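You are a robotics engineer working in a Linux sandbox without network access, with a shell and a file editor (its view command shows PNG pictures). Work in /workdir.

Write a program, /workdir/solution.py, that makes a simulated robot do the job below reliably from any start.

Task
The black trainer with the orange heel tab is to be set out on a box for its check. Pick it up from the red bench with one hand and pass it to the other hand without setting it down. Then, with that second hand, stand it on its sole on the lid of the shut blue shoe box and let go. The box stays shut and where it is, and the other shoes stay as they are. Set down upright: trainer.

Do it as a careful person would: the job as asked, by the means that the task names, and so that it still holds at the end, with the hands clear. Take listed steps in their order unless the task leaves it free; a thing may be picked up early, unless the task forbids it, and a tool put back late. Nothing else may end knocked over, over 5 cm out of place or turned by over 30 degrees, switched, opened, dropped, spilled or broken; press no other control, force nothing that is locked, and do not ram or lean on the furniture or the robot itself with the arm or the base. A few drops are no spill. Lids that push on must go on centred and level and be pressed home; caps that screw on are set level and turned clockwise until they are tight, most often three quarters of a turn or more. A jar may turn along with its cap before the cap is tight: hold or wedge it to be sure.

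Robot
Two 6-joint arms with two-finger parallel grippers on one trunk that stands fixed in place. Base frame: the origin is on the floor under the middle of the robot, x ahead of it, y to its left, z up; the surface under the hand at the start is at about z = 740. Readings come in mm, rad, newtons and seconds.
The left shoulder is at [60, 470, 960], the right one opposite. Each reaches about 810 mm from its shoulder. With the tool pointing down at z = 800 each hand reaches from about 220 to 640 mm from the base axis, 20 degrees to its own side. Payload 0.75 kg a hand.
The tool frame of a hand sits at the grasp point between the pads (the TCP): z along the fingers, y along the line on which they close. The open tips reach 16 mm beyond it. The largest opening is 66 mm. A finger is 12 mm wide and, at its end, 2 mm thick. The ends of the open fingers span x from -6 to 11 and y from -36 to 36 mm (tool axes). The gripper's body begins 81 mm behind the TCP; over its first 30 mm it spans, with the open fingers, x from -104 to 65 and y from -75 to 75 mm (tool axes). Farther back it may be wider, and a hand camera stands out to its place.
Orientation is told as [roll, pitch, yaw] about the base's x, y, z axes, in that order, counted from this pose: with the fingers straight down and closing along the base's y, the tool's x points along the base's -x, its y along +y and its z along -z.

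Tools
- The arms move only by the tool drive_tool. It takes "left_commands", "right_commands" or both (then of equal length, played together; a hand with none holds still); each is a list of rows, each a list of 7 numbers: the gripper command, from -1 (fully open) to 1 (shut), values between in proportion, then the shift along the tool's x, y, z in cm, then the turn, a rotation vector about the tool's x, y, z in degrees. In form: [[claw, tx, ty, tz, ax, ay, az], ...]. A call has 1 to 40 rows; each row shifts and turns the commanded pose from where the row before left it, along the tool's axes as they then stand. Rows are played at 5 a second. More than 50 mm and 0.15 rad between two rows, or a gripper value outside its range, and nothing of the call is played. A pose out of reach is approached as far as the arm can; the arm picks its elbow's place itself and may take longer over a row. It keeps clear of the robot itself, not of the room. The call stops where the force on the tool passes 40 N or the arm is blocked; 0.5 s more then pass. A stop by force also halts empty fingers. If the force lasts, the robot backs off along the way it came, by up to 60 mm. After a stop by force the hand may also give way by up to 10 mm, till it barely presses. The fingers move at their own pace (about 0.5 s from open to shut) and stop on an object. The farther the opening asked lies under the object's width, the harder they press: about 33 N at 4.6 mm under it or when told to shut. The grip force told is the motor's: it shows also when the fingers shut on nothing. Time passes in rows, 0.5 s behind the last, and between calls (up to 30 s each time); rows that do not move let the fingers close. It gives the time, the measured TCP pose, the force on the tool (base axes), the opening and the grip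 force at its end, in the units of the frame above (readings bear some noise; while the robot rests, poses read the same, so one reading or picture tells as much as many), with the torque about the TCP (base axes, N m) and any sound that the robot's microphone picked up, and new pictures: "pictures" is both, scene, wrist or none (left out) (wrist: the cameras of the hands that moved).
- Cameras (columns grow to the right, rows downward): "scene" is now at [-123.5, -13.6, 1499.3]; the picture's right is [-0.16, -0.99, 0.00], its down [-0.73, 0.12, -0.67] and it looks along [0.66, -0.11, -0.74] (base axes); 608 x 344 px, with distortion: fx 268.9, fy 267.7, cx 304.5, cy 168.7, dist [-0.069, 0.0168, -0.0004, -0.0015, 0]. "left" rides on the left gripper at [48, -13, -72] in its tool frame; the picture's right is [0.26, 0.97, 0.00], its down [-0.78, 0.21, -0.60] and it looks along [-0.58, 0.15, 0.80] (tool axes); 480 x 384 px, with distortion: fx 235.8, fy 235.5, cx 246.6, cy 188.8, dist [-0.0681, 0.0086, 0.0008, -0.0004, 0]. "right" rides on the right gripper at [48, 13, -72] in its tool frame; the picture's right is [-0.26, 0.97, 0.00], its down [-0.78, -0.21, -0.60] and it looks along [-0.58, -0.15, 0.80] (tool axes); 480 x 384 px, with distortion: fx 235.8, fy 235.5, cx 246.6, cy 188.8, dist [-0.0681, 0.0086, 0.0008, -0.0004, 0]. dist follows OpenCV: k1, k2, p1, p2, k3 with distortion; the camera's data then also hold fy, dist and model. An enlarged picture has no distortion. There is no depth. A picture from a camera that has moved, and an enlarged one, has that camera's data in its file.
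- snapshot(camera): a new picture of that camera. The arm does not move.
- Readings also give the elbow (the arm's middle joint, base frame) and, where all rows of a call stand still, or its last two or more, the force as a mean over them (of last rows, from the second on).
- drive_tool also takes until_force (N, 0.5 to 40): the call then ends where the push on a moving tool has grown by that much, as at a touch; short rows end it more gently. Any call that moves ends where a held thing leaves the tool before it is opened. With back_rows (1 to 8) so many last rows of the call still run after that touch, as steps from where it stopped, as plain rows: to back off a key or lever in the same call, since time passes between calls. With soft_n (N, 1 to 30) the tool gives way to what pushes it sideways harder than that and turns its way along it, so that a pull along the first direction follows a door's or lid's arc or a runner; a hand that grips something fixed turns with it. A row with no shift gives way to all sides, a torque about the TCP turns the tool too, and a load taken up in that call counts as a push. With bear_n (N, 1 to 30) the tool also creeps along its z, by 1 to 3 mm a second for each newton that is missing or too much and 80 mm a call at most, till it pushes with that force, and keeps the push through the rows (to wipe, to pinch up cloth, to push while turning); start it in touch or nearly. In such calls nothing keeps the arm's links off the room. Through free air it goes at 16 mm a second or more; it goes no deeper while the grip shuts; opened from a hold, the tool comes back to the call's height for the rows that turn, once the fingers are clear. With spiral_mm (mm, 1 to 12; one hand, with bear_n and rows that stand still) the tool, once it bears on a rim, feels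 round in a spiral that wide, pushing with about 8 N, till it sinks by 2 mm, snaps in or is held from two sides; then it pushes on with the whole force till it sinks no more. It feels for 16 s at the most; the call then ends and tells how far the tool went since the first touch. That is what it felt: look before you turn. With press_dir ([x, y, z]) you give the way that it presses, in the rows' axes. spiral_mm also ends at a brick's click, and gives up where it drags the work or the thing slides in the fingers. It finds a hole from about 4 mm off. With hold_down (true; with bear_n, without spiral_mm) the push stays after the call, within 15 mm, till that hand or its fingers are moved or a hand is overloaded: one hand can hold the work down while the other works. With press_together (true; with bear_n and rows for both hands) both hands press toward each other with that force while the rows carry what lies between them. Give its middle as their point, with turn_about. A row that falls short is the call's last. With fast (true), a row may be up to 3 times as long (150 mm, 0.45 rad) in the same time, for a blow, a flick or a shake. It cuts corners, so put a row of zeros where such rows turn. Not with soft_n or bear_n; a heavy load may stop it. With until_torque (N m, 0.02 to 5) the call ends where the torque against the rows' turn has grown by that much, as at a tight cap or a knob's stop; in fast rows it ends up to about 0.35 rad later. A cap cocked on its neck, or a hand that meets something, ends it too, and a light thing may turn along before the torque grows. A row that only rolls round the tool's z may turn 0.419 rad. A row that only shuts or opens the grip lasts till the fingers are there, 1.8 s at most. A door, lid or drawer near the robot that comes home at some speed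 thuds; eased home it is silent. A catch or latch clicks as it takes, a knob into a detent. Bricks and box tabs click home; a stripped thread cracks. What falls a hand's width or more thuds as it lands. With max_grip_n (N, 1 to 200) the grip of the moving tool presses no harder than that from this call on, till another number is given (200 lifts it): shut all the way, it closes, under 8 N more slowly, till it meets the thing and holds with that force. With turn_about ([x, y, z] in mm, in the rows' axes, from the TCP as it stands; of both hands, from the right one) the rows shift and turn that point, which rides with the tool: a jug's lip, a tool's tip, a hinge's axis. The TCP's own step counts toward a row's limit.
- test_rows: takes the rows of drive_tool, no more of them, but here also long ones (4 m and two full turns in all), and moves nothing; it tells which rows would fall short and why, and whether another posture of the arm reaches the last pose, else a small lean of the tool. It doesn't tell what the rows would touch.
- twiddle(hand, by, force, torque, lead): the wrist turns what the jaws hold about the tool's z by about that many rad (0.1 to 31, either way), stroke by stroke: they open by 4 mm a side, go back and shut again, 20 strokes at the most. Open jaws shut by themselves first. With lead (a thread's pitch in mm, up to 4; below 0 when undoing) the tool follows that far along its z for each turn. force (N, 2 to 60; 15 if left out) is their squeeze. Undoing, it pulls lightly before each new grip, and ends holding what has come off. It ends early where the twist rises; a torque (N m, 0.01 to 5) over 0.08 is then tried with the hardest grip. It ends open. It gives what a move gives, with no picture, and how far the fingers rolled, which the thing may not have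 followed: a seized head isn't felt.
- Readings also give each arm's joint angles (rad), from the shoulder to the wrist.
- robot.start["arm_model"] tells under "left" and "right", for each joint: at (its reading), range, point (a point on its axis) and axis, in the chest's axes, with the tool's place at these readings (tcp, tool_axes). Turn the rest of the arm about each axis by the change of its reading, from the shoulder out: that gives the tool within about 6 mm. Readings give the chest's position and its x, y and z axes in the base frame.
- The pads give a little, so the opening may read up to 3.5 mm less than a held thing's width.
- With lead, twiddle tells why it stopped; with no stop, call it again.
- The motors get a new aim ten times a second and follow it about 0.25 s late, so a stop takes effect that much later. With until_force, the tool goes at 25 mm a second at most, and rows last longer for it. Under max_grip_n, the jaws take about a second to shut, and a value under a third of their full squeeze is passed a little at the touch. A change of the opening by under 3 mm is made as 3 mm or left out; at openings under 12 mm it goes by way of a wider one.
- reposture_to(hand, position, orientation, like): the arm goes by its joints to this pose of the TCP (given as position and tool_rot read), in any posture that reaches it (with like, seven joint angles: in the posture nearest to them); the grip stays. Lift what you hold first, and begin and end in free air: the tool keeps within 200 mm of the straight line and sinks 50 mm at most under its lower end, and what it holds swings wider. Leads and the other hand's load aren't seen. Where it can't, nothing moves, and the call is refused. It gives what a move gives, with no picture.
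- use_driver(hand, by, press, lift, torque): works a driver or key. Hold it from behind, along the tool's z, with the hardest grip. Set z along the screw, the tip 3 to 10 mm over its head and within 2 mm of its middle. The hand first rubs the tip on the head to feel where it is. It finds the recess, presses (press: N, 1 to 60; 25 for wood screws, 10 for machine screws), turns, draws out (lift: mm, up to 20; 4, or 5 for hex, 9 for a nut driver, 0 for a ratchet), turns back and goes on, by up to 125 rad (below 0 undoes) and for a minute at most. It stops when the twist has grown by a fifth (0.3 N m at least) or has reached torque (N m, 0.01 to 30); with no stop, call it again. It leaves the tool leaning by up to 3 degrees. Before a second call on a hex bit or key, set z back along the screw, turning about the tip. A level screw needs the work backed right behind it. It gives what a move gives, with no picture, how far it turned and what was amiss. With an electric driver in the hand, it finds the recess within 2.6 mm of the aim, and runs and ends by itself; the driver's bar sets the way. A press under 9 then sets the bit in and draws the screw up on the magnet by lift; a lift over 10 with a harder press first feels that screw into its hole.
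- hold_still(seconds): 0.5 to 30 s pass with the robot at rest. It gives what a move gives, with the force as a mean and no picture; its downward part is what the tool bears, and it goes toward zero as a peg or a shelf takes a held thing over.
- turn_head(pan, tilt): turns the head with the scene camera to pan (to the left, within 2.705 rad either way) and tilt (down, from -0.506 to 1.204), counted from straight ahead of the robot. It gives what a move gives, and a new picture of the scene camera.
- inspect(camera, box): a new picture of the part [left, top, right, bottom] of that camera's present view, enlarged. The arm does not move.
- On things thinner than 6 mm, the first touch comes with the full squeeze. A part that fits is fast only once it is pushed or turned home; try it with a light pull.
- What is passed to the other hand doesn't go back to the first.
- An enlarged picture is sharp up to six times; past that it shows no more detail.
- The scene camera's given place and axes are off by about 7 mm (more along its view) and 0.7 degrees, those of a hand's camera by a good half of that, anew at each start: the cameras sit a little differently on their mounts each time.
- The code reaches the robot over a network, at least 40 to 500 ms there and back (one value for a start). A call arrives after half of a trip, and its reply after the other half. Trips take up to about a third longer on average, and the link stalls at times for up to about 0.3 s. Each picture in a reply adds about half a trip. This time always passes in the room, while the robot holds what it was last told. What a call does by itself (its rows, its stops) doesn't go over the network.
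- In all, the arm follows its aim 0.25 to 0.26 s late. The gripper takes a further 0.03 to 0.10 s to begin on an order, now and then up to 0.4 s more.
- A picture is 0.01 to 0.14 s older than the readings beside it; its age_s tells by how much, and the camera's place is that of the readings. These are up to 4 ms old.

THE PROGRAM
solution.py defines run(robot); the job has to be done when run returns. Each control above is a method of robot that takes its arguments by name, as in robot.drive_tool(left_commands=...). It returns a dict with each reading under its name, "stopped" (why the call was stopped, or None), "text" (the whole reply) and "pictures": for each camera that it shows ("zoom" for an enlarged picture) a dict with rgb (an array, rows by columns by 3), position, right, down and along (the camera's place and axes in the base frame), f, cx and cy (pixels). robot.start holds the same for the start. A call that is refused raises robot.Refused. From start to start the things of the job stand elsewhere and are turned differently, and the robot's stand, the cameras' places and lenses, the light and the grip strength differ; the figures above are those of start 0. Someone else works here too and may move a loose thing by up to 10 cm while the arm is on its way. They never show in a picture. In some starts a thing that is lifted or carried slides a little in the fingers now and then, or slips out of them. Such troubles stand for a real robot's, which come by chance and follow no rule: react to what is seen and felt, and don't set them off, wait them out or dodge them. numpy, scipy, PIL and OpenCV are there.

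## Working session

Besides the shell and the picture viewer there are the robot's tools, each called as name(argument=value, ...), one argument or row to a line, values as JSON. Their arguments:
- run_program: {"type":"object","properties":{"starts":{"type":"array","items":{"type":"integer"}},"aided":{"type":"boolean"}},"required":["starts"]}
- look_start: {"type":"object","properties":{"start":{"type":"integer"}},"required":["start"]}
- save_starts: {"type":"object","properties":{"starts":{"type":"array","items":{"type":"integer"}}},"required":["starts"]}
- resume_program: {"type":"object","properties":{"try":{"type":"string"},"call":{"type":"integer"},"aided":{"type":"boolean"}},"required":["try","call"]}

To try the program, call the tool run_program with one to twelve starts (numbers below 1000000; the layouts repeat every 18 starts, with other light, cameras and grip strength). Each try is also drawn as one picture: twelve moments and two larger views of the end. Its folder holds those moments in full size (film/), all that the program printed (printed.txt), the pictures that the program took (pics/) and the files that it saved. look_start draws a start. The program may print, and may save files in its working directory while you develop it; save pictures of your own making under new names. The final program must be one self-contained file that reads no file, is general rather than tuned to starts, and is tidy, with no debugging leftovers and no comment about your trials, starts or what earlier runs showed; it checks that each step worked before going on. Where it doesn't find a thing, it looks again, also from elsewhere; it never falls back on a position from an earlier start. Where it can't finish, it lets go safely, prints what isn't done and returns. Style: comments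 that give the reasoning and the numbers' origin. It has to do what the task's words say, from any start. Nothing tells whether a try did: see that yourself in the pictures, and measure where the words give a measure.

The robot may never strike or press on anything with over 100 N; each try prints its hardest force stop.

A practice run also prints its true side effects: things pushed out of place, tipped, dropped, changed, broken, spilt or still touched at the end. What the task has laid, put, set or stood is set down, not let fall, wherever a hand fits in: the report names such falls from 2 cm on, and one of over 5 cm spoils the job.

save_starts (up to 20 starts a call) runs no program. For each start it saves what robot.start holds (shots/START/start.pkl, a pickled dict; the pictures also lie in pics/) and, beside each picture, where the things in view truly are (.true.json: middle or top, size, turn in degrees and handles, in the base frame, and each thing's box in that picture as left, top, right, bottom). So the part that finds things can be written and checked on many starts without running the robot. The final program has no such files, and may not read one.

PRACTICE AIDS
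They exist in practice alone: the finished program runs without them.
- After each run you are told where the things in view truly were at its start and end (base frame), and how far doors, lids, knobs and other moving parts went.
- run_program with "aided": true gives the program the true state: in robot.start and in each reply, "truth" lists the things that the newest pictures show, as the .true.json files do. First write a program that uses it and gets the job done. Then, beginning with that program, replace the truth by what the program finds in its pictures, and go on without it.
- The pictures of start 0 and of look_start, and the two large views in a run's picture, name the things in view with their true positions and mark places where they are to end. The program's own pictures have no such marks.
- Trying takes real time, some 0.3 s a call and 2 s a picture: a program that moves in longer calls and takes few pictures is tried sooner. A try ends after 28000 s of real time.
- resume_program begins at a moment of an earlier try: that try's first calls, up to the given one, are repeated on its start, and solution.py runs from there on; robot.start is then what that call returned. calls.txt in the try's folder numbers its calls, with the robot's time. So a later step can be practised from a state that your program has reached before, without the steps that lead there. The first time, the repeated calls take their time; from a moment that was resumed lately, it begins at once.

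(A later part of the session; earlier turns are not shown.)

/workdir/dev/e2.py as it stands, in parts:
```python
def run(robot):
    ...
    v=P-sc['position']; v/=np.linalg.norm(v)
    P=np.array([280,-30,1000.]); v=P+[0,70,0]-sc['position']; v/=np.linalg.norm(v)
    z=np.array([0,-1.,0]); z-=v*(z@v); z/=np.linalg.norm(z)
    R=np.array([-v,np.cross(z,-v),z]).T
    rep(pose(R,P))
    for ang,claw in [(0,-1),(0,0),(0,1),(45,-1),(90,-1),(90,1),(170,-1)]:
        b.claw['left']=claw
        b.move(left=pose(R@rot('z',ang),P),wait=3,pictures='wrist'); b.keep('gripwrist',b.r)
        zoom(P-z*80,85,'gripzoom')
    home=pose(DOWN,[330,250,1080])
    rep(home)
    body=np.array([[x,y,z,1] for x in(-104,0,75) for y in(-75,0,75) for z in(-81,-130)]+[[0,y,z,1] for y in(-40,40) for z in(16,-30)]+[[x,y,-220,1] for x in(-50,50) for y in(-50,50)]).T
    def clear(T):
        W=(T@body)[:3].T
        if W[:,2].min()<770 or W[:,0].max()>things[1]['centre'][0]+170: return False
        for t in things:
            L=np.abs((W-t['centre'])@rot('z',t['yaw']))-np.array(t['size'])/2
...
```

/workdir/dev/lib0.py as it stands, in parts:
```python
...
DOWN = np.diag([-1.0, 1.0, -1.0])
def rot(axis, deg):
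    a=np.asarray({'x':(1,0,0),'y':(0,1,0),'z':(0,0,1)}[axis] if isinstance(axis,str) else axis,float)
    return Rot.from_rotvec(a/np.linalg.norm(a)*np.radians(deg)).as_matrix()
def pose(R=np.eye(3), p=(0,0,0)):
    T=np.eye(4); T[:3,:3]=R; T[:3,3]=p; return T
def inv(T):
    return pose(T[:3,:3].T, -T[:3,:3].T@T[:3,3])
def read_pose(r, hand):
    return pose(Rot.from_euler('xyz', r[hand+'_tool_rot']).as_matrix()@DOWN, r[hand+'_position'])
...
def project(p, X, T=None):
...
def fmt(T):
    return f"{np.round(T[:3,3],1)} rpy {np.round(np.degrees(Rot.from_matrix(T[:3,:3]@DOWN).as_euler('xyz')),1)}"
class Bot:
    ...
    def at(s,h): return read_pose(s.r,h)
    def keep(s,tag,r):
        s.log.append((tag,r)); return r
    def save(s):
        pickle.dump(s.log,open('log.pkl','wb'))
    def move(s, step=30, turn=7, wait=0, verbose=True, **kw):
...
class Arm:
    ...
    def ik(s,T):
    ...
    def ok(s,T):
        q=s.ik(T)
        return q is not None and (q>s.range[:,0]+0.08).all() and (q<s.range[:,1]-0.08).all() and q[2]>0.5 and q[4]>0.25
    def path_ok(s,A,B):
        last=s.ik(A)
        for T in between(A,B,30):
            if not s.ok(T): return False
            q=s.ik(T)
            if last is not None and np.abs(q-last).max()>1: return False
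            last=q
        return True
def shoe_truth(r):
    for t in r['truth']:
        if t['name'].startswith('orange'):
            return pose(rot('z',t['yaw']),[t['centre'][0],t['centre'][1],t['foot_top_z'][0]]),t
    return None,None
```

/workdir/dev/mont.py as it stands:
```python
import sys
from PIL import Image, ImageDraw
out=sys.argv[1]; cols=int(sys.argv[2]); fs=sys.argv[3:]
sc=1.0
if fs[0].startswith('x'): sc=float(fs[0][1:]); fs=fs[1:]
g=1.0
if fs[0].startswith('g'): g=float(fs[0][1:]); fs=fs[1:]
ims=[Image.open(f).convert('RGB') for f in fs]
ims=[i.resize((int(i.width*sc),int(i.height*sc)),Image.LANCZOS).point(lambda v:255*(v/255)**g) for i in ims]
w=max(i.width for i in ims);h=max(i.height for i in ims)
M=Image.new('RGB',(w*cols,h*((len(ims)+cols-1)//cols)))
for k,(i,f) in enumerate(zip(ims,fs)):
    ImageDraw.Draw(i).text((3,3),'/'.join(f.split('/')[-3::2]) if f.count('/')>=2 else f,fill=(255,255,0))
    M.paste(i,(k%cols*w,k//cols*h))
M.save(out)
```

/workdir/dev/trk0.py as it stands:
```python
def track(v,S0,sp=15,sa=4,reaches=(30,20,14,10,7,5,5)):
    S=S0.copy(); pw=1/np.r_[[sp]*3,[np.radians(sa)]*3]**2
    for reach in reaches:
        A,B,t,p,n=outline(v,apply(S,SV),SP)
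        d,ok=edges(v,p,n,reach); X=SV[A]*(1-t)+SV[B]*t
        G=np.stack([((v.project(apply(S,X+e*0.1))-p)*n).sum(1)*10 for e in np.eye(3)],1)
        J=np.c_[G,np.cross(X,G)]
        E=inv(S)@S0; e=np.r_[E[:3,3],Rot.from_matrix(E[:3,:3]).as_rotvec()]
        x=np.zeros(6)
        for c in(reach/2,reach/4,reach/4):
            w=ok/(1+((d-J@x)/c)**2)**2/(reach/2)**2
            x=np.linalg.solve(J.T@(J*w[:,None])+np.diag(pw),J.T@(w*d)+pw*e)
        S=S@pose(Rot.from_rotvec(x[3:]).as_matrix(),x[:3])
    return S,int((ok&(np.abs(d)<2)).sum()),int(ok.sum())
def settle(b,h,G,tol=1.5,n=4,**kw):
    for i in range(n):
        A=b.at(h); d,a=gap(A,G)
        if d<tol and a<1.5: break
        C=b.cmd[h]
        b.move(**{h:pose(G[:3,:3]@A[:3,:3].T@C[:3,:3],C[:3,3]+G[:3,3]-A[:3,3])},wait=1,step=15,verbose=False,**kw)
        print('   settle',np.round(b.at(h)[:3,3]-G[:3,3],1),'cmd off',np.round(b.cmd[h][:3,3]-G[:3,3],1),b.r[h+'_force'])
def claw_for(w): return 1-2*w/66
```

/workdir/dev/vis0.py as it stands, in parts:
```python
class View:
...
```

```bash
cd /workdir && sed -e "s/'name': 'orange-tabbed trainer', //; s/'size': \[[^]]*\], //" runs/006_start2/printed.txt | tr -s ' ' | grep -v settle; python3 dev/mont.py /tmp/b.png 2 g0.6 runs/006_start2/pics/*zoom.png
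```

```text
t=3.2 right goal [ 300. -450. 1090.] rpy [0. 0. 0.] at [ 300.7 -449.1 1089. ] rpy [0.5 0.5 0.1] F [11.2, 1.1, 6.4] M [-0.1, -0.32, -0.03] w 66.0 g 0.1
===== heel
t=5.7 left goal [440.9 311. 942.6] rpy [ 8. 0. 26.] at [439.7 310.8 939.6] rpy [ 8.3 0.3 25.8] F [-6.2, 2.1, 0.0] M [-0.16, -0.3, -0.04] w 45.1 g 0.1
seen 142 147 [481.8 221. 736.6] rpy [ -1.7 1.4 -67.7] tool in shoe [-104.1 -10.9 200.2] rpy [ 6.8 -1.3 93.5]
seen 99 118 [481. 220.1 732.3] rpy [ -3. 1.4 -67.9] tool in shoe [-114.7 -0.8 145.7] rpy [ 8.1 -1.3 90.1]
seen 93 101 [478.9 217.9 731.3] rpy [ -3.7 2.9 -69.2] tool in shoe [-122.2 0.8 105.9] rpy [ 6.5 -0.5 91.2]
t=16.4 left goal [443.8 334.5 809.4] rpy [11.3 3.7 21.2] at [440.9 330.5 808.4] rpy [11.3 4.1 20.7] F [-7.0, -0.3, 5.4] M [-0.1, -0.09, 0.04] w 45.1 g 0.2
down 107 138 tip in shoe [-121.1 -5. 60.8] rpy [11. -3.1 91. ] {'centre': [485.0, 218.0, 794.0], 'yaw': -65.0, 'tilt': 3, 'foot_top_z': [739.0, 849.0]}
t=22.9 left goal [443.8 334.5 809.4] rpy [11.3 3.7 21.2] at [441.2 333.9 808.1] rpy [11.7 4. 21.3] F [-2.1, -0.4, 7.5] M [0.14, -0.27, 0.05] w 24.7 g 33.9
shut 152 168 tip in shoe [-120.9 -2.1 46.7] rpy [11.7 1.2 90.8] {'centre': [485.0, 228.0, 800.0], 'yaw': -65.0, 'tilt': 4, 'foot_top_z': [738.0, 862.0]}
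t=25.7 left goal [443.8 334.5 889.4] rpy [11.3 3.7 21.2] at [436.7 338.1 866. ] rpy [13.7 5.9 21.7] F [-0.3, 0.7, -11.7] M [0.18, -0.29, -0.05] w 21.4 g 32.9
lifted 144 160 tip in shoe [-122.5 -1.4 48. ] rpy [15.7 2.1 90.1] {'centre': [482.0, 232.0, 862.0], 'yaw': -64.0, 'tilt': 8, 'foot_top_z': [792.0, 932.0]}
t=32.7 left goal [443.8 334.5 889.4] rpy [11.3 3.7 21.2] at [439. 335. 882.2] rpy [12. 4.4 21.5] F [-12.9, 5.4, -2.1] M [0.06, -0.13, 0.05] w 20.9 g 32.7
shaken 129 149 tip in shoe [-120.6 -2.6 54.5] rpy [18.7 0.6 90.2] {'centre': [484.0, 229.0, 883.0], 'yaw': -64.0, 'tilt': 9, 'foot_top_z': [808.0, 959.0]}
t=35.5 left goal [443.8 334.5 809.4] rpy [11.3 3.7 21.2] at [443. 334. 809.] rpy [11.6 4. 21.4] F [3.8, -3.0, 9.0] M [0.34, 0.31, 0.05] w 20.6 g 32.9
back 128 153 tip in shoe [-120.1 -3.1 55.2] rpy [19.2 -0.2 90.3] {'centre': [488.0, 228.0, 812.0], 'yaw': -64.0, 'tilt': 10, 'foot_top_z': [736.0, 888.0]}
t=37.1 left goal [443.8 334.5 809.4] rpy [11.3 3.7 21.2] at [442.7 332.7 808.1] rpy [11.6 3.9 21.2] F [-0.3, -1.3, 4.7] M [0.05, 0.22, 0.03] w 44.6 g 0.0
t=39.8 left goal [462.1 312.1 946.3] rpy [11.3 3.7 21.2] at [460.3 315.2 924.3] rpy [13.5 5.7 21.7] F [-1.3, 2.1, -8.3] M [-0.06, -0.36, 0.01] w 44.6 g 0.1
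===== side
t=43.3 left goal [470.6 289.9 934.6] rpy [ -8. 0. 116.] at [469.3 291.2 917. ] rpy [ -6.5 -1.8 115.9] F [17.5, -8.7, -0.8] M [0.18, 0.28, 0.01] w 35.5 g 0.0
seen 142 145 [486.9 229.5 739.7] rpy [ 0.2 1.1 -69.6] tool in shoe [-67.5 5.7 176. ] rpy [ -6.2 -0.7 -174.5]
seen 123 146 [485.5 230.4 736.5] rpy [ 0.2 2.5 -69.8] tool in shoe [-73. 22. 134.7] rpy [ -8. 1.3 -180. ]
seen 141 166 [485.2 229.3 738.1] rpy [ 0.7 2.2 -70. ] tool in shoe [-70.3 26.2 96. ] rpy [ -6.9 -0.4 -179.8]
t=54.9 left goal [493.6 304.4 808.3] rpy [ -9.2 -1.8 110.1] at [491.8 303.9 806.8] rpy [ -9. -2.1 109.8] F [1.8, -2.2, 5.0] M [0.11, 0.25, 0.03] w 35.5 g 0.0
down 147 170 tip in shoe [-69.8 35.4 50.4] rpy [ -8.6 2.5 179.4] {'centre': [489.0, 221.0, 792.0], 'yaw': -64.0, 'tilt': 0, 'foot_top_z': [740.0, 844.0]}
t=56.7 left goal [493.6 304.4 808.3] rpy [ -9.2 -1.8 110.1] at [491.8 304.3 806. ] rpy [ -9. -2. 110.2] F [6.0, -3.7, 6.5] M [0.38, 0.42, 0.1] w 5.5 g 33.1
shut 140 147 tip in shoe [-73. 32.3 50. ] rpy [-16.1 -2.5 179.2] {'centre': [496.0, 223.0, 798.0], 'yaw': -62.0, 'tilt': 9, 'foot_top_z': [738.0, 858.0]}
t=59.6 left goal [493.6 304.4 888.3] rpy [ -9.2 -1.8 110.1] at [485.5 307.6 862.3] rpy [ -6.7 -4.2 110. ] F [-2.0, -0.1, -12.4] M [0.07, -0.36, -0.07] w 5.5 g 33.0
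lifted 136 137 tip in shoe [-72.8 32.7 50.3] rpy [-15.7 -2.7 179.3] {'centre': [488.0, 226.0, 852.0], 'yaw': -63.0, 'tilt': 11, 'foot_top_z': [788.0, 917.0]}
t=66.5 left goal [493.6 304.4 888.3] rpy [ -9.2 -1.8 110.1] at [489.1 306. 881.2] rpy [ -8.3 -2.5 110.1] F [-11.7, 5.3, -2.5] M [0.14, -0.28, -0.02] w 5.3 g 33.1
shaken 121 125 tip in shoe [-70.7 32.8 51.4] rpy [-15.8 0.4 179. ] {'centre': [493.0, 225.0, 869.0], 'yaw': -62.0, 'tilt': 11, 'foot_top_z': [801.0, 936.0]}
t=69.4 left goal [493.6 304.4 808.3] rpy [ -9.2 -1.8 110.1] at [492.5 306.3 809. ] rpy [ -8.8 -2. 109.9] F [0.0, 0.5, 9.5] M [-0.07, 0.25, -0.07] w 5.3 g 33.3
back 142 148 tip in shoe [-71.8 32.6 51.1] rpy [-16.3 -1.3 179.5] {'centre': [496.0, 226.0, 799.0], 'yaw': -63.0, 'tilt': 10, 'foot_top_z': [738.0, 861.0]}
t=71.0 left goal [493.6 304.4 808.3] rpy [ -9.2 -1.8 110.1] at [492.4 306.1 807.2] rpy [ -9. -2.1 110.4] F [3.4, -0.6, 6.8] M [0.12, 0.35, 0.07] w 36.2 g 0.1
t=73.7 left goal [474.2 292.6 946.5] rpy [ -9.2 -1.8 110.1] at [470.9 296.8 923.7] rpy [ -7.3 -4. 110.3] F [-0.8, 1.4, -9.6] M [-0.06, -0.36, -0.07] w 36.2 g 0.0
===== side2
t=76.6 left goal [422.9 328.1 910.2] rpy [ 9.2 29.7 120.6] at [420.1 328.4 898. ] rpy [ 11. 28.4 121.2] F [13.9, -1.7, -2.7] M [0.05, 0.28, -0.23] w 36.2 g 0.0
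seen 131 131 [479.6 223.3 736.2] rpy [ -1.8 1.5 -69.8] tool in shoe [-123.4 -24.3 157.9] rpy [ 9.3 30.2 -169.9]
seen 129 136 [480.3 224.5 736.9] rpy [ -2.8 1.7 -69. ] tool in shoe [-91.2 -20.9 118.1] rpy [ 8. 30.2 -176.8]
seen 119 151 [482.3 220.3 737.8] rpy [ -0.5 -1.6 -69.4] tool in shoe [-74.5 -20.8 92.9] rpy [ 11.6 26.1 -173.9]
STOPPED stopped in row 3 (left hand): the force on the tool passed its limit at 40 N (the readings are from after the stop); the commanded pose is now the measured one
t=87.3 left goal [449.8 263.8 815.5] rpy [ 6.2 33.7 112.9] at [449.9 263.8 815.6] rpy [ 6.2 33.7 112.9] F [-3.5, 0.6, 2.1] M [0.19, -0.32, 0.25] w 35.8 g 0.1
down 105 133 tip in shoe [-54.1 -23.7 47. ] rpy [ 4.5 29.9 -177.5] {'centre': [488.0, 223.0, 792.0], 'yaw': -64.0, 'tilt': 0, 'foot_top_z': [740.0, 844.0]}
t=89.2 left goal [449.8 263.8 815.5] rpy [ 6.2 33.7 112.9] at [448.7 262.3 816.4] rpy [ 7.1 33.8 113.9] F [2.2, 0.4, 3.9] M [0.05, 0.42, -0.12] w 12.7 g 32.5
shut 100 124 tip in shoe [-53.9 -28.8 46.8] rpy [ 7.8 30.5 -173.2] {'centre': [491.0, 223.0, 793.0], 'yaw': -66.0, 'tilt': 1, 'foot_top_z': [740.0, 846.0]}
STOPPED stopped in row 6 (left hand): the held thing left the tool; the commanded pose is now the measured one
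t=91.5 left goal [449.8 263.8 895.5] rpy [ 6.2 33.7 112.9] at [444.7 266.5 859.6] rpy [ 7.7 32.8 113.9] F [-1.4, 0.9, -0.7] M [-0.07, -0.05, 0.08] w 0.0 g 26.0
lifted 66 87 tip in shoe [-51.5 -33.4 50.8] rpy [ 14.6 26.3 -172.7] {'centre': [484.0, 227.0, 792.0], 'yaw': -60.0, 'tilt': 0, 'foot_top_z': [740.0, 844.0]}
t=98.5 left goal [449.8 263.8 895.5] rpy [ 6.2 33.7 112.9] at [449.6 263.2 898.2] rpy [ 5.9 34. 113. ] F [-11.2, 1.6, 1.0] M [-0.03, -0.21, 0.24] w 0.0 g 25.8
shaken 74 98 tip in shoe [-53.1 -35.2 43.3] rpy [ 9.7 25.1 -177.6] {'centre': [484.0, 227.0, 792.0], 'yaw': -60.0, 'tilt': 0, 'foot_top_z': [740.0, 844.0]}
STOPPED stopped in row 10 (left hand): the force on the tool passed its limit at 48 N (the readings are from after the stop); the commanded pose is now the measured one
t=101.2 left goal [449.8 263.8 815.5] rpy [ 6.2 33.7 112.9] at [453.8 261.8 846.9] rpy [ 4.2 35.9 110.8] F [-5.2, 2.7, 3.2] M [0.04, -0.22, 0.24] w 0.0 g 25.6
back 42 71 tip in shoe [-51.6 -28.3 43.4] rpy [ 8.9 29.3 -173.8] {'centre': [484.0, 227.0, 792.0], 'yaw': -60.0, 'tilt': 0, 'foot_top_z': [740.0, 844.0]}
STOPPED stopped in row 4 (left hand): the force on the tool passed its limit at 43 N (the readings are from after the stop); the commanded pose is now the measured one
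t=102.7 left goal [449.8 263.8 815.5] rpy [ 6.2 33.7 112.9] at [454.6 259.7 851.7] rpy [ 3.4 36.5 110.1] F [-0.5, 1.1, -1.1] M [0.06, -0.09, 0.07] w 36.0 g 0.1
t=105.1 left goal [433.6 340.8 931.3] rpy [ 6.2 33.7 112.9] at [431.3 339.8 921.2] rpy [ 7.6 33.4 113.7] F [1.3, -1.2, -9.6] M [0.0, -0.26, 0.22] w 36.0 g 0.1
===== collar
t=108.1 left goal [461.3 323.8 954. ] rpy [ 0. 0. 112.] at [458.8 325.6 948.5] rpy [ 0.7 -0.5 112.2] F [-4.0, 1.0, 1.6] M [0.04, 0.35, 0.05] w 66.0 g 0.1
seen 104 104 [491.2 239.3 739.1] rpy [ 0.2 1.9 -71.9] tool in shoe [-98.9 -3.4 206.3] rpy [ 1. 1.3 -175.9]
seen 107 117 [490.5 240.2 732.3] rpy [ 1.5 2.7 -72.3] tool in shoe [-101.6 6.1 157.5] rpy [ 1.3 0.5 -179.9]
seen 124 139 [490.9 237.3 734.7] rpy [ 0.5 2.6 -72.5] tool in shoe [-102. 0.9 115.9] rpy [ -1.1 -0.3 -180. ]
t=117.5 left goal [464.2 329.3 825.2] rpy [ -0.6 -2.5 107.7] at [462.7 329.4 823.5] rpy [ -0.4 -3.1 107.4] F [-0.8, -0.5, 5.1] M [0.2, 0.28, -0.03] w 66.0 g 0.0
down 127 162 tip in shoe [-99.3 2.1 69.1] rpy [ 1.5 -1.7 -177.6] {'centre': [496.0, 230.0, 792.0], 'yaw': -68.0, 'tilt': 0, 'foot_top_z': [740.0, 844.0]}
t=119.4 left goal [464.2 329.3 825.2] rpy [ -0.6 -2.5 107.7] at [462.7 329.1 823.1] rpy [ -0.5 -2.9 107.4] F [7.6, -3.9, 9.4] M [0.25, 0.02, -0.13] w 59.5 g 32.5
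shut 124 155 tip in shoe [-101.4 -0.5 67. ] rpy [ 1.5 1.2 -176.6] {'centre': [497.0, 230.0, 792.0], 'yaw': -68.0, 'tilt': 0, 'foot_top_z': [740.0, 844.0]}
t=122.2 left goal [464.2 329.3 905.2] rpy [ -0.6 -2.5 107.7] at [457.9 331.4 882.5] rpy [ 1.7 -4.7 107.6] F [-1.0, -0.1, -12.2] M [-0.03, -0.37, -0.08] w 58.3 g 29.6
lifted 70 101 tip in shoe [-98. -1.5 71.4] rpy [ -0. 4.7 -178.8] {'centre': [486.0, 241.0, 819.0], 'yaw': -69.0, 'tilt': 18, 'foot_top_z': [726.0, 912.0]}
STOPPED stopped in row 3 (left hand): the held thing left the tool; the commanded pose is now the measured one
t=126.2 left goal [464.2 329.3 905.2] rpy [ -0.6 -2.5 107.7] at [454.7 330.1 900.7] rpy [ -0.1 -3. 107.5] F [2.7, -1.3, -0.5] M [-0.11, -0.07, 0.02] w 0.0 g 21.8
shaken 49 62 tip in shoe [-89.5 -2.6 82.2] rpy [ 1.3 -5.7 -174.4] {'centre': [443.0, 268.0, 792.0], 'yaw': -72.0, 'tilt': 0, 'foot_top_z': [740.0, 844.0]}
t=129.0 left goal [464.2 329.3 825.2] rpy [ -0.6 -2.5 107.7] at [466.8 328.8 832.4] rpy [ -1.2 -2. 107.5] F [4.3, -0.9, 6.1] M [0.05, 0.36, 0.05] w 0.0 g 21.5
back 0 0 tip in shoe [-100. 3. 68.] rpy [ 0. 0. 180.] {'centre': [443.0, 268.0, 792.0], 'yaw': -72.0, 'tilt': 0, 'foot_top_z': [740.0, 844.0]}
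t=130.9 left goal [464.2 329.3 825.2] rpy [ -0.6 -2.5 107.7] at [469.6 332.4 833.4] rpy [ -1.8 -1.9 108. ] F [3.6, 1.7, 4.9] M [-0.09, -0.26, -0.03] w 65.3 g 0.1
t=133.6 left goal [464.6 323. 965.1] rpy [ -0.6 -2.5 107.7] at [463.3 324.8 952.9] rpy [ 0.7 -3.8 107.8] F [-1.0, 1.6, -9.1] M [-0.01, -0.34, -0.01] w 65.8 g 0.1
```

View /tmp/b.png

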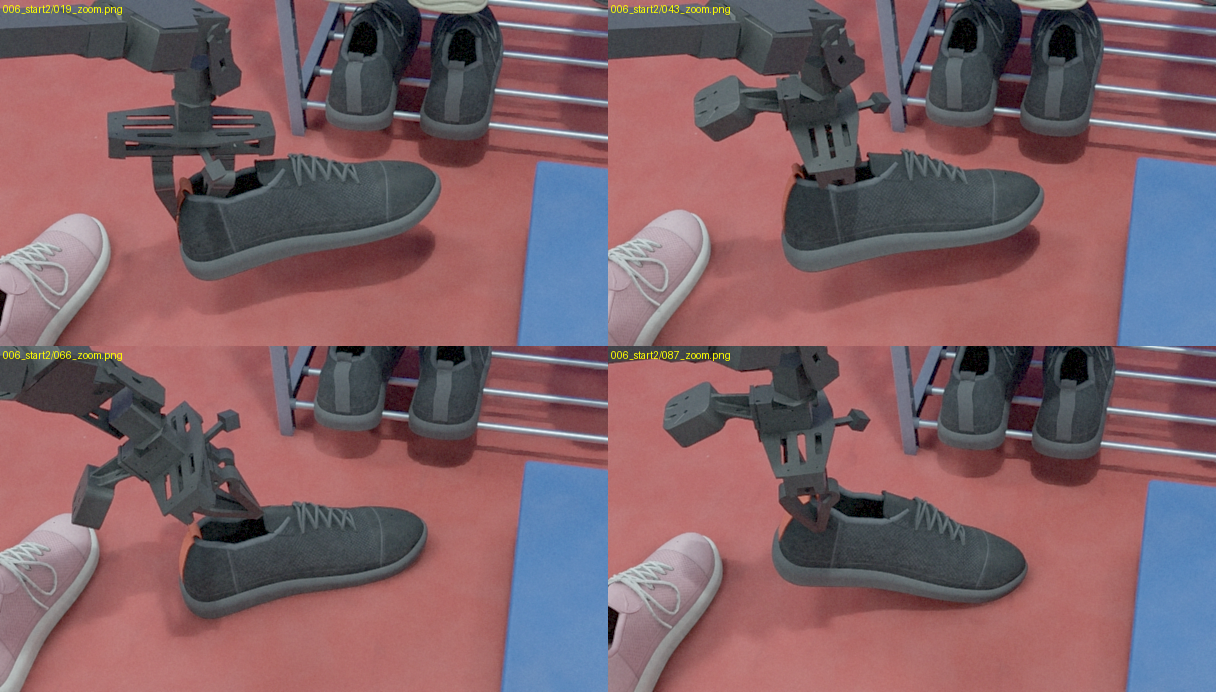

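```bash
cd /workdir/dev && cat > e5.py <<'EOF'
def grasp(p,yaw,lean=0,side=0): return pose(rot('x',side)@rot('y',lean)@rot('z',yaw)@DOWN,p)@pose(p=[0,0,-16])
def run(robot):
    b=Bot(robot)
    try: go(robot,b)
    finally: b.save()
def go(robot,b):
    b.keep('start',robot.start)
    A={h:Arm(robot.start,h) for h in('left','right')}
    def rep(h,T):
        q=A[h].ik(T); print(h,q)
        b.r=robot.reposture_to(hand=h,position=T[:3,3].tolist(),orientation=Rot.from_matrix(T[:3,:3]@DOWN).as_euler('xyz').tolist(),like=np.insert(q,2,0).tolist()); b.cmd[h]=T
        b.move(**{h:T},wait=1)
    def servo(h,S,G,backs):
        for back in backs:
            r=b.keep('view'+h,robot.snapshot(camera=h)); r.update({k:v for k,v in b.r.items() if k not in r})
            S,n1,n2=track(View(r['pictures'][h]),S); r['S']=S
            print('seen',n1,n2,fmt(S@pose(DOWN)),'err',fmt(inv(S@G)@b.at(h)@pose(DOWN)))
            settle(b,h,S@G@pose(p=[0,0,-back]),n=3 if back else 2)
        return S
    def show(tag,h,G,zoom=False):
        r=b.keep(tag+h,b.r)
        S,n1,n2=track(View(r['pictures'][h]),b.at(h)@inv(G),sa=8); r['S']=S
        t=shoe_truth(r)[1]
        print(tag,n1,n2,'err',fmt(inv(S@G)@b.at(h)@pose(DOWN)),t and (t['centre'],t['yaw'],t['tilt']))
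        if zoom:
            u,v=project(b.r['pictures']['scene'],(S[:3,3]+b.at(h)[:3,3])/2)[0]
            robot.inspect(camera='scene',box=[int(u-80),int(v-50),int(u+80),int(v+40)])
    b.move(right=pose(DOWN,[300,-450,1090]),pictures='scene')
    S,_=shoe_truth(b.r)
    G=grasp([-72,33,48],0,0,16)
    b.claw['left']=claw_for(32)
    rep('left',S@G@pose(p=[0,0,-130]))
    S=servo('left',S,G,(70,35,0))
    b.claw['left']=1; b.move(left=b.cmd['left'],wait=3,pictures='both'); show('shut','left',G)
    b.move(left=pose(p=[0,0,100])@b.cmd['left'],step=12,pictures='both'); show('lifted','left',G)
    H=pose(rot('z',-110)@rot('y',-35),[400,200,880])
    for tau,xt in [(10,90)]:
        G2=pose(rot('y',-tau)@np.array([[0,1,0],[0,0,-1],[-1,0,0]]).T,[xt,-3,28])@pose(p=[0,0,-16])
        if not A['right'].ok(H@G2): G2=G2@pose(rot('z',180))
        print(A['left'].path_ok(b.cmd['left'],H@G))
        b.move(left=H@G,step=20,turn=5,wait=3,pictures='both'); show('offered','left',G)
        rep('right',H@G2@pose(p=[0,0,-150]))
        S=servo('right',b.at('left')@inv(G),G2,(90,55,25,0))
        b.move(right=b.cmd['right'],pictures='both'); show('in','right',G2,True)
        b.claw['right']=1; b.move(right=b.cmd['right'],wait=3,pictures='both'); show('shut','right',G2)
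        b.claw['left']=claw_for(32); b.move(left=b.cmd['left'],wait=3)
        b.move(left=b.cmd['left']@pose(p=[0,0,-100]),step=10)
        b.move(right=b.cmd['right'],pictures='both'); show('alone','right',G2,True)
        b.move(left=pose(b.cmd['left'][:3,:3],[330,480,1100]))
        for pitch,z in[(20,840),(5,900)]:
            H=pose(rot('z',-130)@rot('y',-pitch),[420,220,z+40])
            b.move(right=H@G2,step=15,turn=4,wait=3,pictures='both'); show('pitch%d'%pitch,'right',G2,True)
        for i in range(3):
            b.move(right=pose(p=[-60,-60,60])@H@G2,step=30,verbose=False); b.move(right=H@G2,step=30,wait=30,pictures='both'); show('shaken','right',G2)
EOF
cat lib0.py vis0.py shape0.py trk0.py e5.py > ../solution.py
```

```text
(no output)
```

run_program(
  starts=[2],
  aided=true,
)

```text
start 2: the program ran to its end; ended at 85 s after 50 calls; force stops 0; side effects: shoe orange l was dropped, not set down; orange-tabbed trainer was let fall 7 cm into its place; picture: runs/007_start2/film.png
truly, at the start (base frame, mm): orange-tabbed trainer middle [485.0, 216.0, 792.0], turned -64.0 degrees; box lid middle [410.0, -97.0, 842.0], turned 0.0 degrees; shoe box middle [410.0, -97.0, 798.0], turned 0.0 degrees; gym shoe middle [370.0, 501.0, 790.0], turned 0.0 degrees; trail shoe middle [788.0, 231.0, 1017.0], turned 1.0 degrees; green-striped trainer middle [781.0, 232.0, 1187.0], turned 0.0 degrees; trail shoe middle [790.0, 118.0, 1017.0], turned -1.0 degrees
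truly, at the end (base frame, mm): orange-tabbed trainer middle [415.0, 194.0, 792.0], turned -90.0 degrees; box lid middle [410.0, -97.0, 842.0], turned 0.0 degrees; shoe box middle [410.0, -97.0, 798.0], turned 0.0 degrees; gym shoe middle [370.0, 501.0, 790.0], turned 0.0 degrees; trail shoe middle [790.0, 118.0, 1017.0], turned -1.0 degrees; trail shoe middle [788.0, 231.0, 1017.0], turned 1.0 degrees; mesh trainer middle [792.0, 108.0, 842.0], turned 1.0 degrees; mesh trainer middle [788.0, 221.0, 841.0], turned 1.0 degrees
42.3 right goal [370.5 169.9 994. ] rpy [-50.9 -10.3 149.1] at [370.8 169.7 985.1] rpy [-50.  -10.1 148.9] F [4.4, 8.5, 5.8] M [-0.38, 0.08, 0.03] w 66.0 g 0.0
in 101 138 err [-0.8  3.6 -6. ] rpy [ 3.1  1.7 -5.1] ([429.0, 211.0, 871.0], -91.0, 19)
t=44.5 right goal [370.5 169.9 994. ] rpy [-50.9 -10.3 149.1] at [371.1 169.4 983.8] rpy [-49.9  -9.9 149. ] F [-3.5, -8.7, 0.4] M [0.13, -0.02, 0.0] w 0.0 g 25.7
shut 88 104 err [ 0.1 -0.7 -0.5] rpy [ 1.7  1.2 -3.9] ([429.0, 211.0, 871.0], -91.0, 19)
t=46.4 left goal [459.5 279.8 890.6] rpy [  16.  -35. -110.] at [456.5 281.1 883.3] rpy [  14.8  -34.8 -109.4] F [-3.6, 0.8, 0.3] M [-0.04, -0.01, 0.06] w 32.2 g 0.0
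t=49.0 left goal [452.4 341.  969.4] rpy [  16.  -35. -110.] at [449.1 340.4 951.4] rpy [  13.   -35.5 -108.3] F [-0.9, -1.2, -9.3] M [-0.04, -0.3, 0.22] w 32.2 g 0.1
t=49.9 right goal [370.5 169.9 994. ] rpy [-50.9 -10.3 149.1] at [371.  169.4 982.7] rpy [-49.8  -9.8 148.9] F [-3.7, -8.1, 0.6] M [0.11, -0.06, 0.01] w 0.0 g 26.3
alone 13 29 err [2.6 0.4 0.4] rpy [0.7 2.8 2.2] ([415.0, 194.0, 792.0], -90.0, 0)
t=52.6 left goal [ 330.  480. 1100.] rpy [  16.  -35. -110.] at [ 332.3  479.8 1089.5] rpy [  14.1  -36.4 -108.6] F [1.6, -0.7, -8.8] M [0.0, -0.28, 0.23] w 32.2 g 0.1
t=54.9 right goal [360.6 153.9 945.1] rpy [-60.   0. 140.] at [361.8 151.6 911.6] rpy [-57.2   0.7 139.7] F [7.5, 22.0, -5.7] M [0.01, 0.09, 0.0] w 0.0 g 26.0
pitch20 16 23 err [-0.7 -3.   0.7] rpy [-0.2  3.3 -0.3] ([415.0, 194.0, 792.0], -90.0, 0)
t=57.3 right goal [351.7 143.3 979.9] rpy [-75.   0. 140.] at [352.5 143.1 947. ] rpy [-72.    0.8 140.3] F [7.9, 19.5, -6.8] M [-0.11, 0.27, 0.26] w 0.0 g 25.5
pitch5 13 18 err [10.6 -1.   7.9] rpy [-4.1 -4.4  0.8] ([415.0, 194.0, 792.0], -90.0, 0)
t=66.7 right goal [351.7 143.3 979.9] rpy [-75.   0. 140.] at [350.  143.5 969. ] rpy [-73.7   0.2 140.2] F [-4.3, -11.4, 2.5] M [0.06, -0.1, -0.17] w 0.0 g 25.1
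shaken 14 19 err [-5.  -0.1  3.8] rpy [-2.4  1.3  0.7] ([415.0, 194.0, 792.0], -90.0, 0)
t=75.8 right goal [351.7 143.3 979.9] rpy [-75.   0. 140.] at [349.3 140.2 969.3] rpy [-73.7   0.4 140.3] F [-5.4, -10.6, 3.4] M [0.05, -0.08, -0.24] w 0.0 g 25.9
shaken 11 14 err [-2.6  0.9  4.3] rpy [-2.1  0.5 -0.5] ([415.0, 194.0, 792.0], -90.0, 0)
t=84.9 right goal [351.7 143.3 979.9] rpy [-75.   0. 140.] at [350.8 141.7 968.1] rpy [-73.7   0.4 140.3] F [-5.3, -10.5, 3.0] M [0.07, -0.04, -0.2] w 0.0 g 26.1
shaken 10 11 err [ 1.9 -1.3  2.3] rpy [-1.7  0.2  1.5] ([415.0, 194.0, 792.0], -90.0, 0)
```

```bash
cd /workdir && R=runs/007_start2; cat $R/printed.txt | tr -s ' ' | grep -v settle; python3 dev/mont.py /tmp/b.png 3 x0.85 g0.6 $R/pics/*zoom.png $(ls $R/pics/*right.png | sed -n '2p;4p;6,8p')
```

```text
t=3.2 right goal [ 300. -450. 1090.] rpy [0. 0. 0.] at [ 300.7 -449.1 1089. ] rpy [0.5 0.5 0.1] F [11.2, 1.1, 6.4] M [-0.1, -0.32, -0.03] w 66.0 g 0.1
left [ 0.57124219 0.22637762 1.75019699 -0.27761489 1.03456412 -0.41887677]
t=6.2 left goal [446.9 277.5 928.3] rpy [ 16. 0. -64.] at [445.7 277.2 925.7] rpy [ 15.6 0.4 -63.9] F [-2.9, 0.9, 1.5] M [-0.11, -0.19, -0.02] w 31.9 g 0.1
seen 156 160 [482.1 220.6 738.9] rpy [ 1.2 2.6 -68.1] err [ 2.4 -2.8 -126.1] rpy [ 1.8 -0.8 -4.7]
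seen 182 193 [481.8 218.1 737.3] rpy [ 1. 3. -68.] err [ 4.5 0.1 -69.4] rpy [-0.1 -0.1 0.1]
seen 170 208 [481.8 216.3 735.4] rpy [ -0.3 2.3 -67.7] err [ 1.7 -0.5 -37.5] rpy [-1.4 0.7 0.6]
t=17.5 left goal [485.2 288.6 800.7] rpy [ 15.8 1.6 -67.8] at [485.8 291.8 801.5] rpy [ 15.9 2.1 -68.5] F [-3.5, 3.9, 8.1] M [0.3, -0.09, -0.09] w 6.0 g 32.9
shut 117 144 err [-2.5 5.4 3.9] rpy [-4. -1.2 3.9] ([489.0, 216.0, 793.0], -61.0, 1)
t=20.2 left goal [485.2 288.6 900.7] rpy [ 15.8 1.6 -67.8] at [477.7 293.7 873.5] rpy [ 13.6 4.3 -68.1] F [0.4, 1.1, -12.3] M [0.02, -0.33, -0.06] w 5.0 g 33.4
lifted 52 126 err [ 1.4 3.9 -3.1] rpy [ 1.3 2.8 -0.4] ([489.0, 232.0, 824.0], -54.0, 17)
True
t=24.1 left goal [459.5 279.8 890.6] rpy [ 16. -35. -110.] at [456.8 280.9 884.9] rpy [ 15.2 -34.6 -109.7] F [-4.1, -0.6, 1.6] M [0.39, -0.36, 0.17] w 5.0 g 33.0
offered 33 66 err [ 1.3 5.6 -2.9] rpy [ 5.7 1.9 -0.4] ([429.0, 211.0, 875.0], -92.0, 20)
right [ 1.0211173 0.27527064 1.35976767 0.20997578 0.74233692 -1.86937835]
t=27.6 right goal [ 337.3 36.5 1071.9] rpy [-45. 0. 160.] at [ 337.4 33.5 1061.4] rpy [-43.7 -0.3 159.9] F [-8.3, -14.6, -5.2] M [-0.27, 0.22, 0.05] w 66.0 g 0.0
seen 47 117 [403.5 211.4 893.3] rpy [ 1.2 -36.1 -112.5] err [ 10.6 32. -143.2] rpy [-0.2 -2.1 -0.4]
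seen 75 122 [406. 225.4 892.7] rpy [ -3.7 -37.8 -114.4] err [ 4.4 15.3 -99.2] rpy [ 1.8 -0.5 -6.3]
seen 69 122 [406.4 230.6 893.4] rpy [ -8.8 -34.3 -115.1] err [ -0.8 -7.1 -57.3] rpy [-3.3 0.8 -5.6]
seen 83 108 [400.8 237.3 902.8] rpy [ -11.5 -30.2 -115.2] err [ 7. 3.3 -17.6] rpy [-4.6 1.2 -2.5]
t=42.3 right goal [370.5 169.9 994. ] rpy [-50.9 -10.3 149.1] at [370.8 169.7 985.1] rpy [-50. -10.1 148.9] F [4.4, 8.5, 5.8] M [-0.38, 0.08, 0.03] w 66.0 g 0.0
in 101 138 err [-0.8 3.6 -6. ] rpy [ 3.1 1.7 -5.1] ([429.0, 211.0, 871.0], -91.0, 19)
t=44.5 right goal [370.5 169.9 994. ] rpy [-50.9 -10.3 149.1] at [371.1 169.4 983.8] rpy [-49.9 -9.9 149. ] F [-3.5, -8.7, 0.4] M [0.13, -0.02, 0.0] w 0.0 g 25.7
shut 88 104 err [ 0.1 -0.7 -0.5] rpy [ 1.7 1.2 -3.9] ([429.0, 211.0, 871.0], -91.0, 19)
t=46.4 left goal [459.5 279.8 890.6] rpy [ 16. -35. -110.] at [456.5 281.1 883.3] rpy [ 14.8 -34.8 -109.4] F [-3.6, 0.8, 0.3] M [-0.04, -0.01, 0.06] w 32.2 g 0.0
t=49.0 left goal [452.4 341. 969.4] rpy [ 16. -35. -110.] at [449.1 340.4 951.4] rpy [ 13. -35.5 -108.3] F [-0.9, -1.2, -9.3] M [-0.04, -0.3, 0.22] w 32.2 g 0.1
t=49.9 right goal [370.5 169.9 994. ] rpy [-50.9 -10.3 149.1] at [371. 169.4 982.7] rpy [-49.8 -9.8 148.9] F [-3.7, -8.1, 0.6] M [0.11, -0.06, 0.01] w 0.0 g 26.3
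alone 13 29 err [2.6 0.4 0.4] rpy [0.7 2.8 2.2] ([415.0, 194.0, 792.0], -90.0, 0)
t=52.6 left goal [ 330. 480. 1100.] rpy [ 16. -35. -110.] at [ 332.3 479.8 1089.5] rpy [ 14.1 -36.4 -108.6] F [1.6, -0.7, -8.8] M [0.0, -0.28, 0.23] w 32.2 g 0.1
t=54.9 right goal [360.6 153.9 945.1] rpy [-60. 0. 140.] at [361.8 151.6 911.6] rpy [-57.2 0.7 139.7] F [7.5, 22.0, -5.7] M [0.01, 0.09, 0.0] w 0.0 g 26.0
pitch20 16 23 err [-0.7 -3. 0.7] rpy [-0.2 3.3 -0.3] ([415.0, 194.0, 792.0], -90.0, 0)
t=57.3 right goal [351.7 143.3 979.9] rpy [-75. 0. 140.] at [352.5 143.1 947. ] rpy [-72. 0.8 140.3] F [7.9, 19.5, -6.8] M [-0.11, 0.27, 0.26] w 0.0 g 25.5
pitch5 13 18 err [10.6 -1. 7.9] rpy [-4.1 -4.4 0.8] ([415.0, 194.0, 792.0], -90.0, 0)
t=66.7 right goal [351.7 143.3 979.9] rpy [-75. 0. 140.] at [350. 143.5 969. ] rpy [-73.7 0.2 140.2] F [-4.3, -11.4, 2.5] M [0.06, -0.1, -0.17] w 0.0 g 25.1
shaken 14 19 err [-5. -0.1 3.8] rpy [-2.4 1.3 0.7] ([415.0, 194.0, 792.0], -90.0, 0)
t=75.8 right goal [351.7 143.3 979.9] rpy [-75. 0. 140.] at [349.3 140.2 969.3] rpy [-73.7 0.4 140.3] F [-5.4, -10.6, 3.4] M [0.05, -0.08, -0.24] w 0.0 g 25.9
shaken 11 14 err [-2.6 0.9 4.3] rpy [-2.1 0.5 -0.5] ([415.0, 194.0, 792.0], -90.0, 0)
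t=84.9 right goal [351.7 143.3 979.9] rpy [-75. 0. 140.] at [350.8 141.7 968.1] rpy [-73.7 0.4 140.3] F [-5.3, -10.5, 3.0] M [0.07, -0.04, -0.2] w 0.0 g 26.1
shaken 10 11 err [ 1.9 -1.3 2.3] rpy [-1.7 0.2 1.5] ([415.0, 194.0, 792.0], -90.0, 0)
```

View /tmp/b.png

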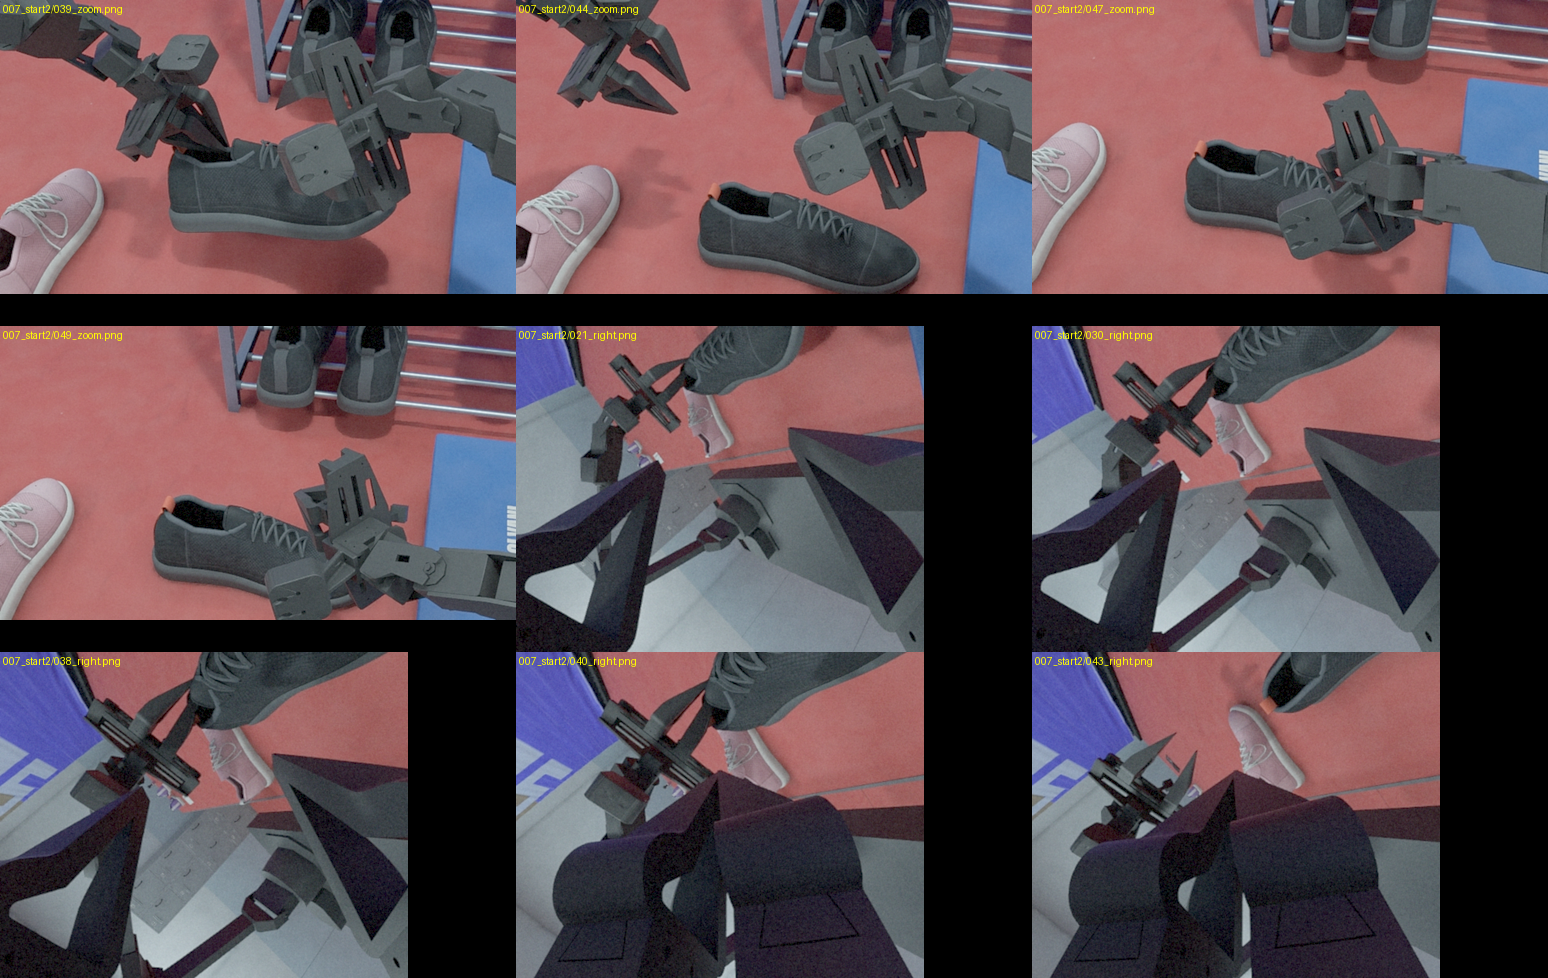

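```bash
cd /workdir/dev && python3 - <<'EOF'
from lib0 import *
ims=[]
for f,tags in(('007_start2',('shutleft','liftedleft','offeredleft')),('006_start2',('lifted',))):
    for tag,r in pickle.load(open(f'../runs/{f}/log.pkl','rb')):
        if tag in tags: ims.append(r['pictures']['left']['rgb'])
top=np.hstack([ims[0],ims[2],ims[4]])
L=[r for t,r in pickle.load(open('../runs/003_start0/log.pkl','rb')) if t=='gripzoom']
out=[]
for r,ax in((L[2],1),(L[5],0)):
    T=read_pose(r,'left'); p=r['pictures']['zoom']
    zz,aa=np.meshgrid(np.arange(-210,30,1/3),np.arange(-125,95,1/3))
    X=np.zeros(zz.shape+(3,)); X[...,2]=zz; X[...,ax]=aa
    uv=project(p,X.reshape(-1,3)@T[:3,:3].T+T[:3,3]).reshape(zz.shape+(2,)).astype(np.float32)
    im=cv2.remap(p['rgb'],uv[...,0],uv[...,1],cv2.INTER_CUBIC)
    for z in range(-200,30,20): im[::4,(z+210)*3]=(0,255,0); cv2.putText(im,str(z),((z+210)*3,12),0,.4,(255,255,0))
    for a in range(-120,95,20): im[(a+125)*3,::4]=(0,255,0); cv2.putText(im,str(a),(0,(a+125)*3),0,.4,(255,255,0))
    out.append(im)
M=np.vstack([top,np.hstack(out)])
cv2.imwrite('/tmp/a.png',(255*(M[...,::-1]/255)**.6).astype(np.uint8))
EOF
```

```text
(no output)
```

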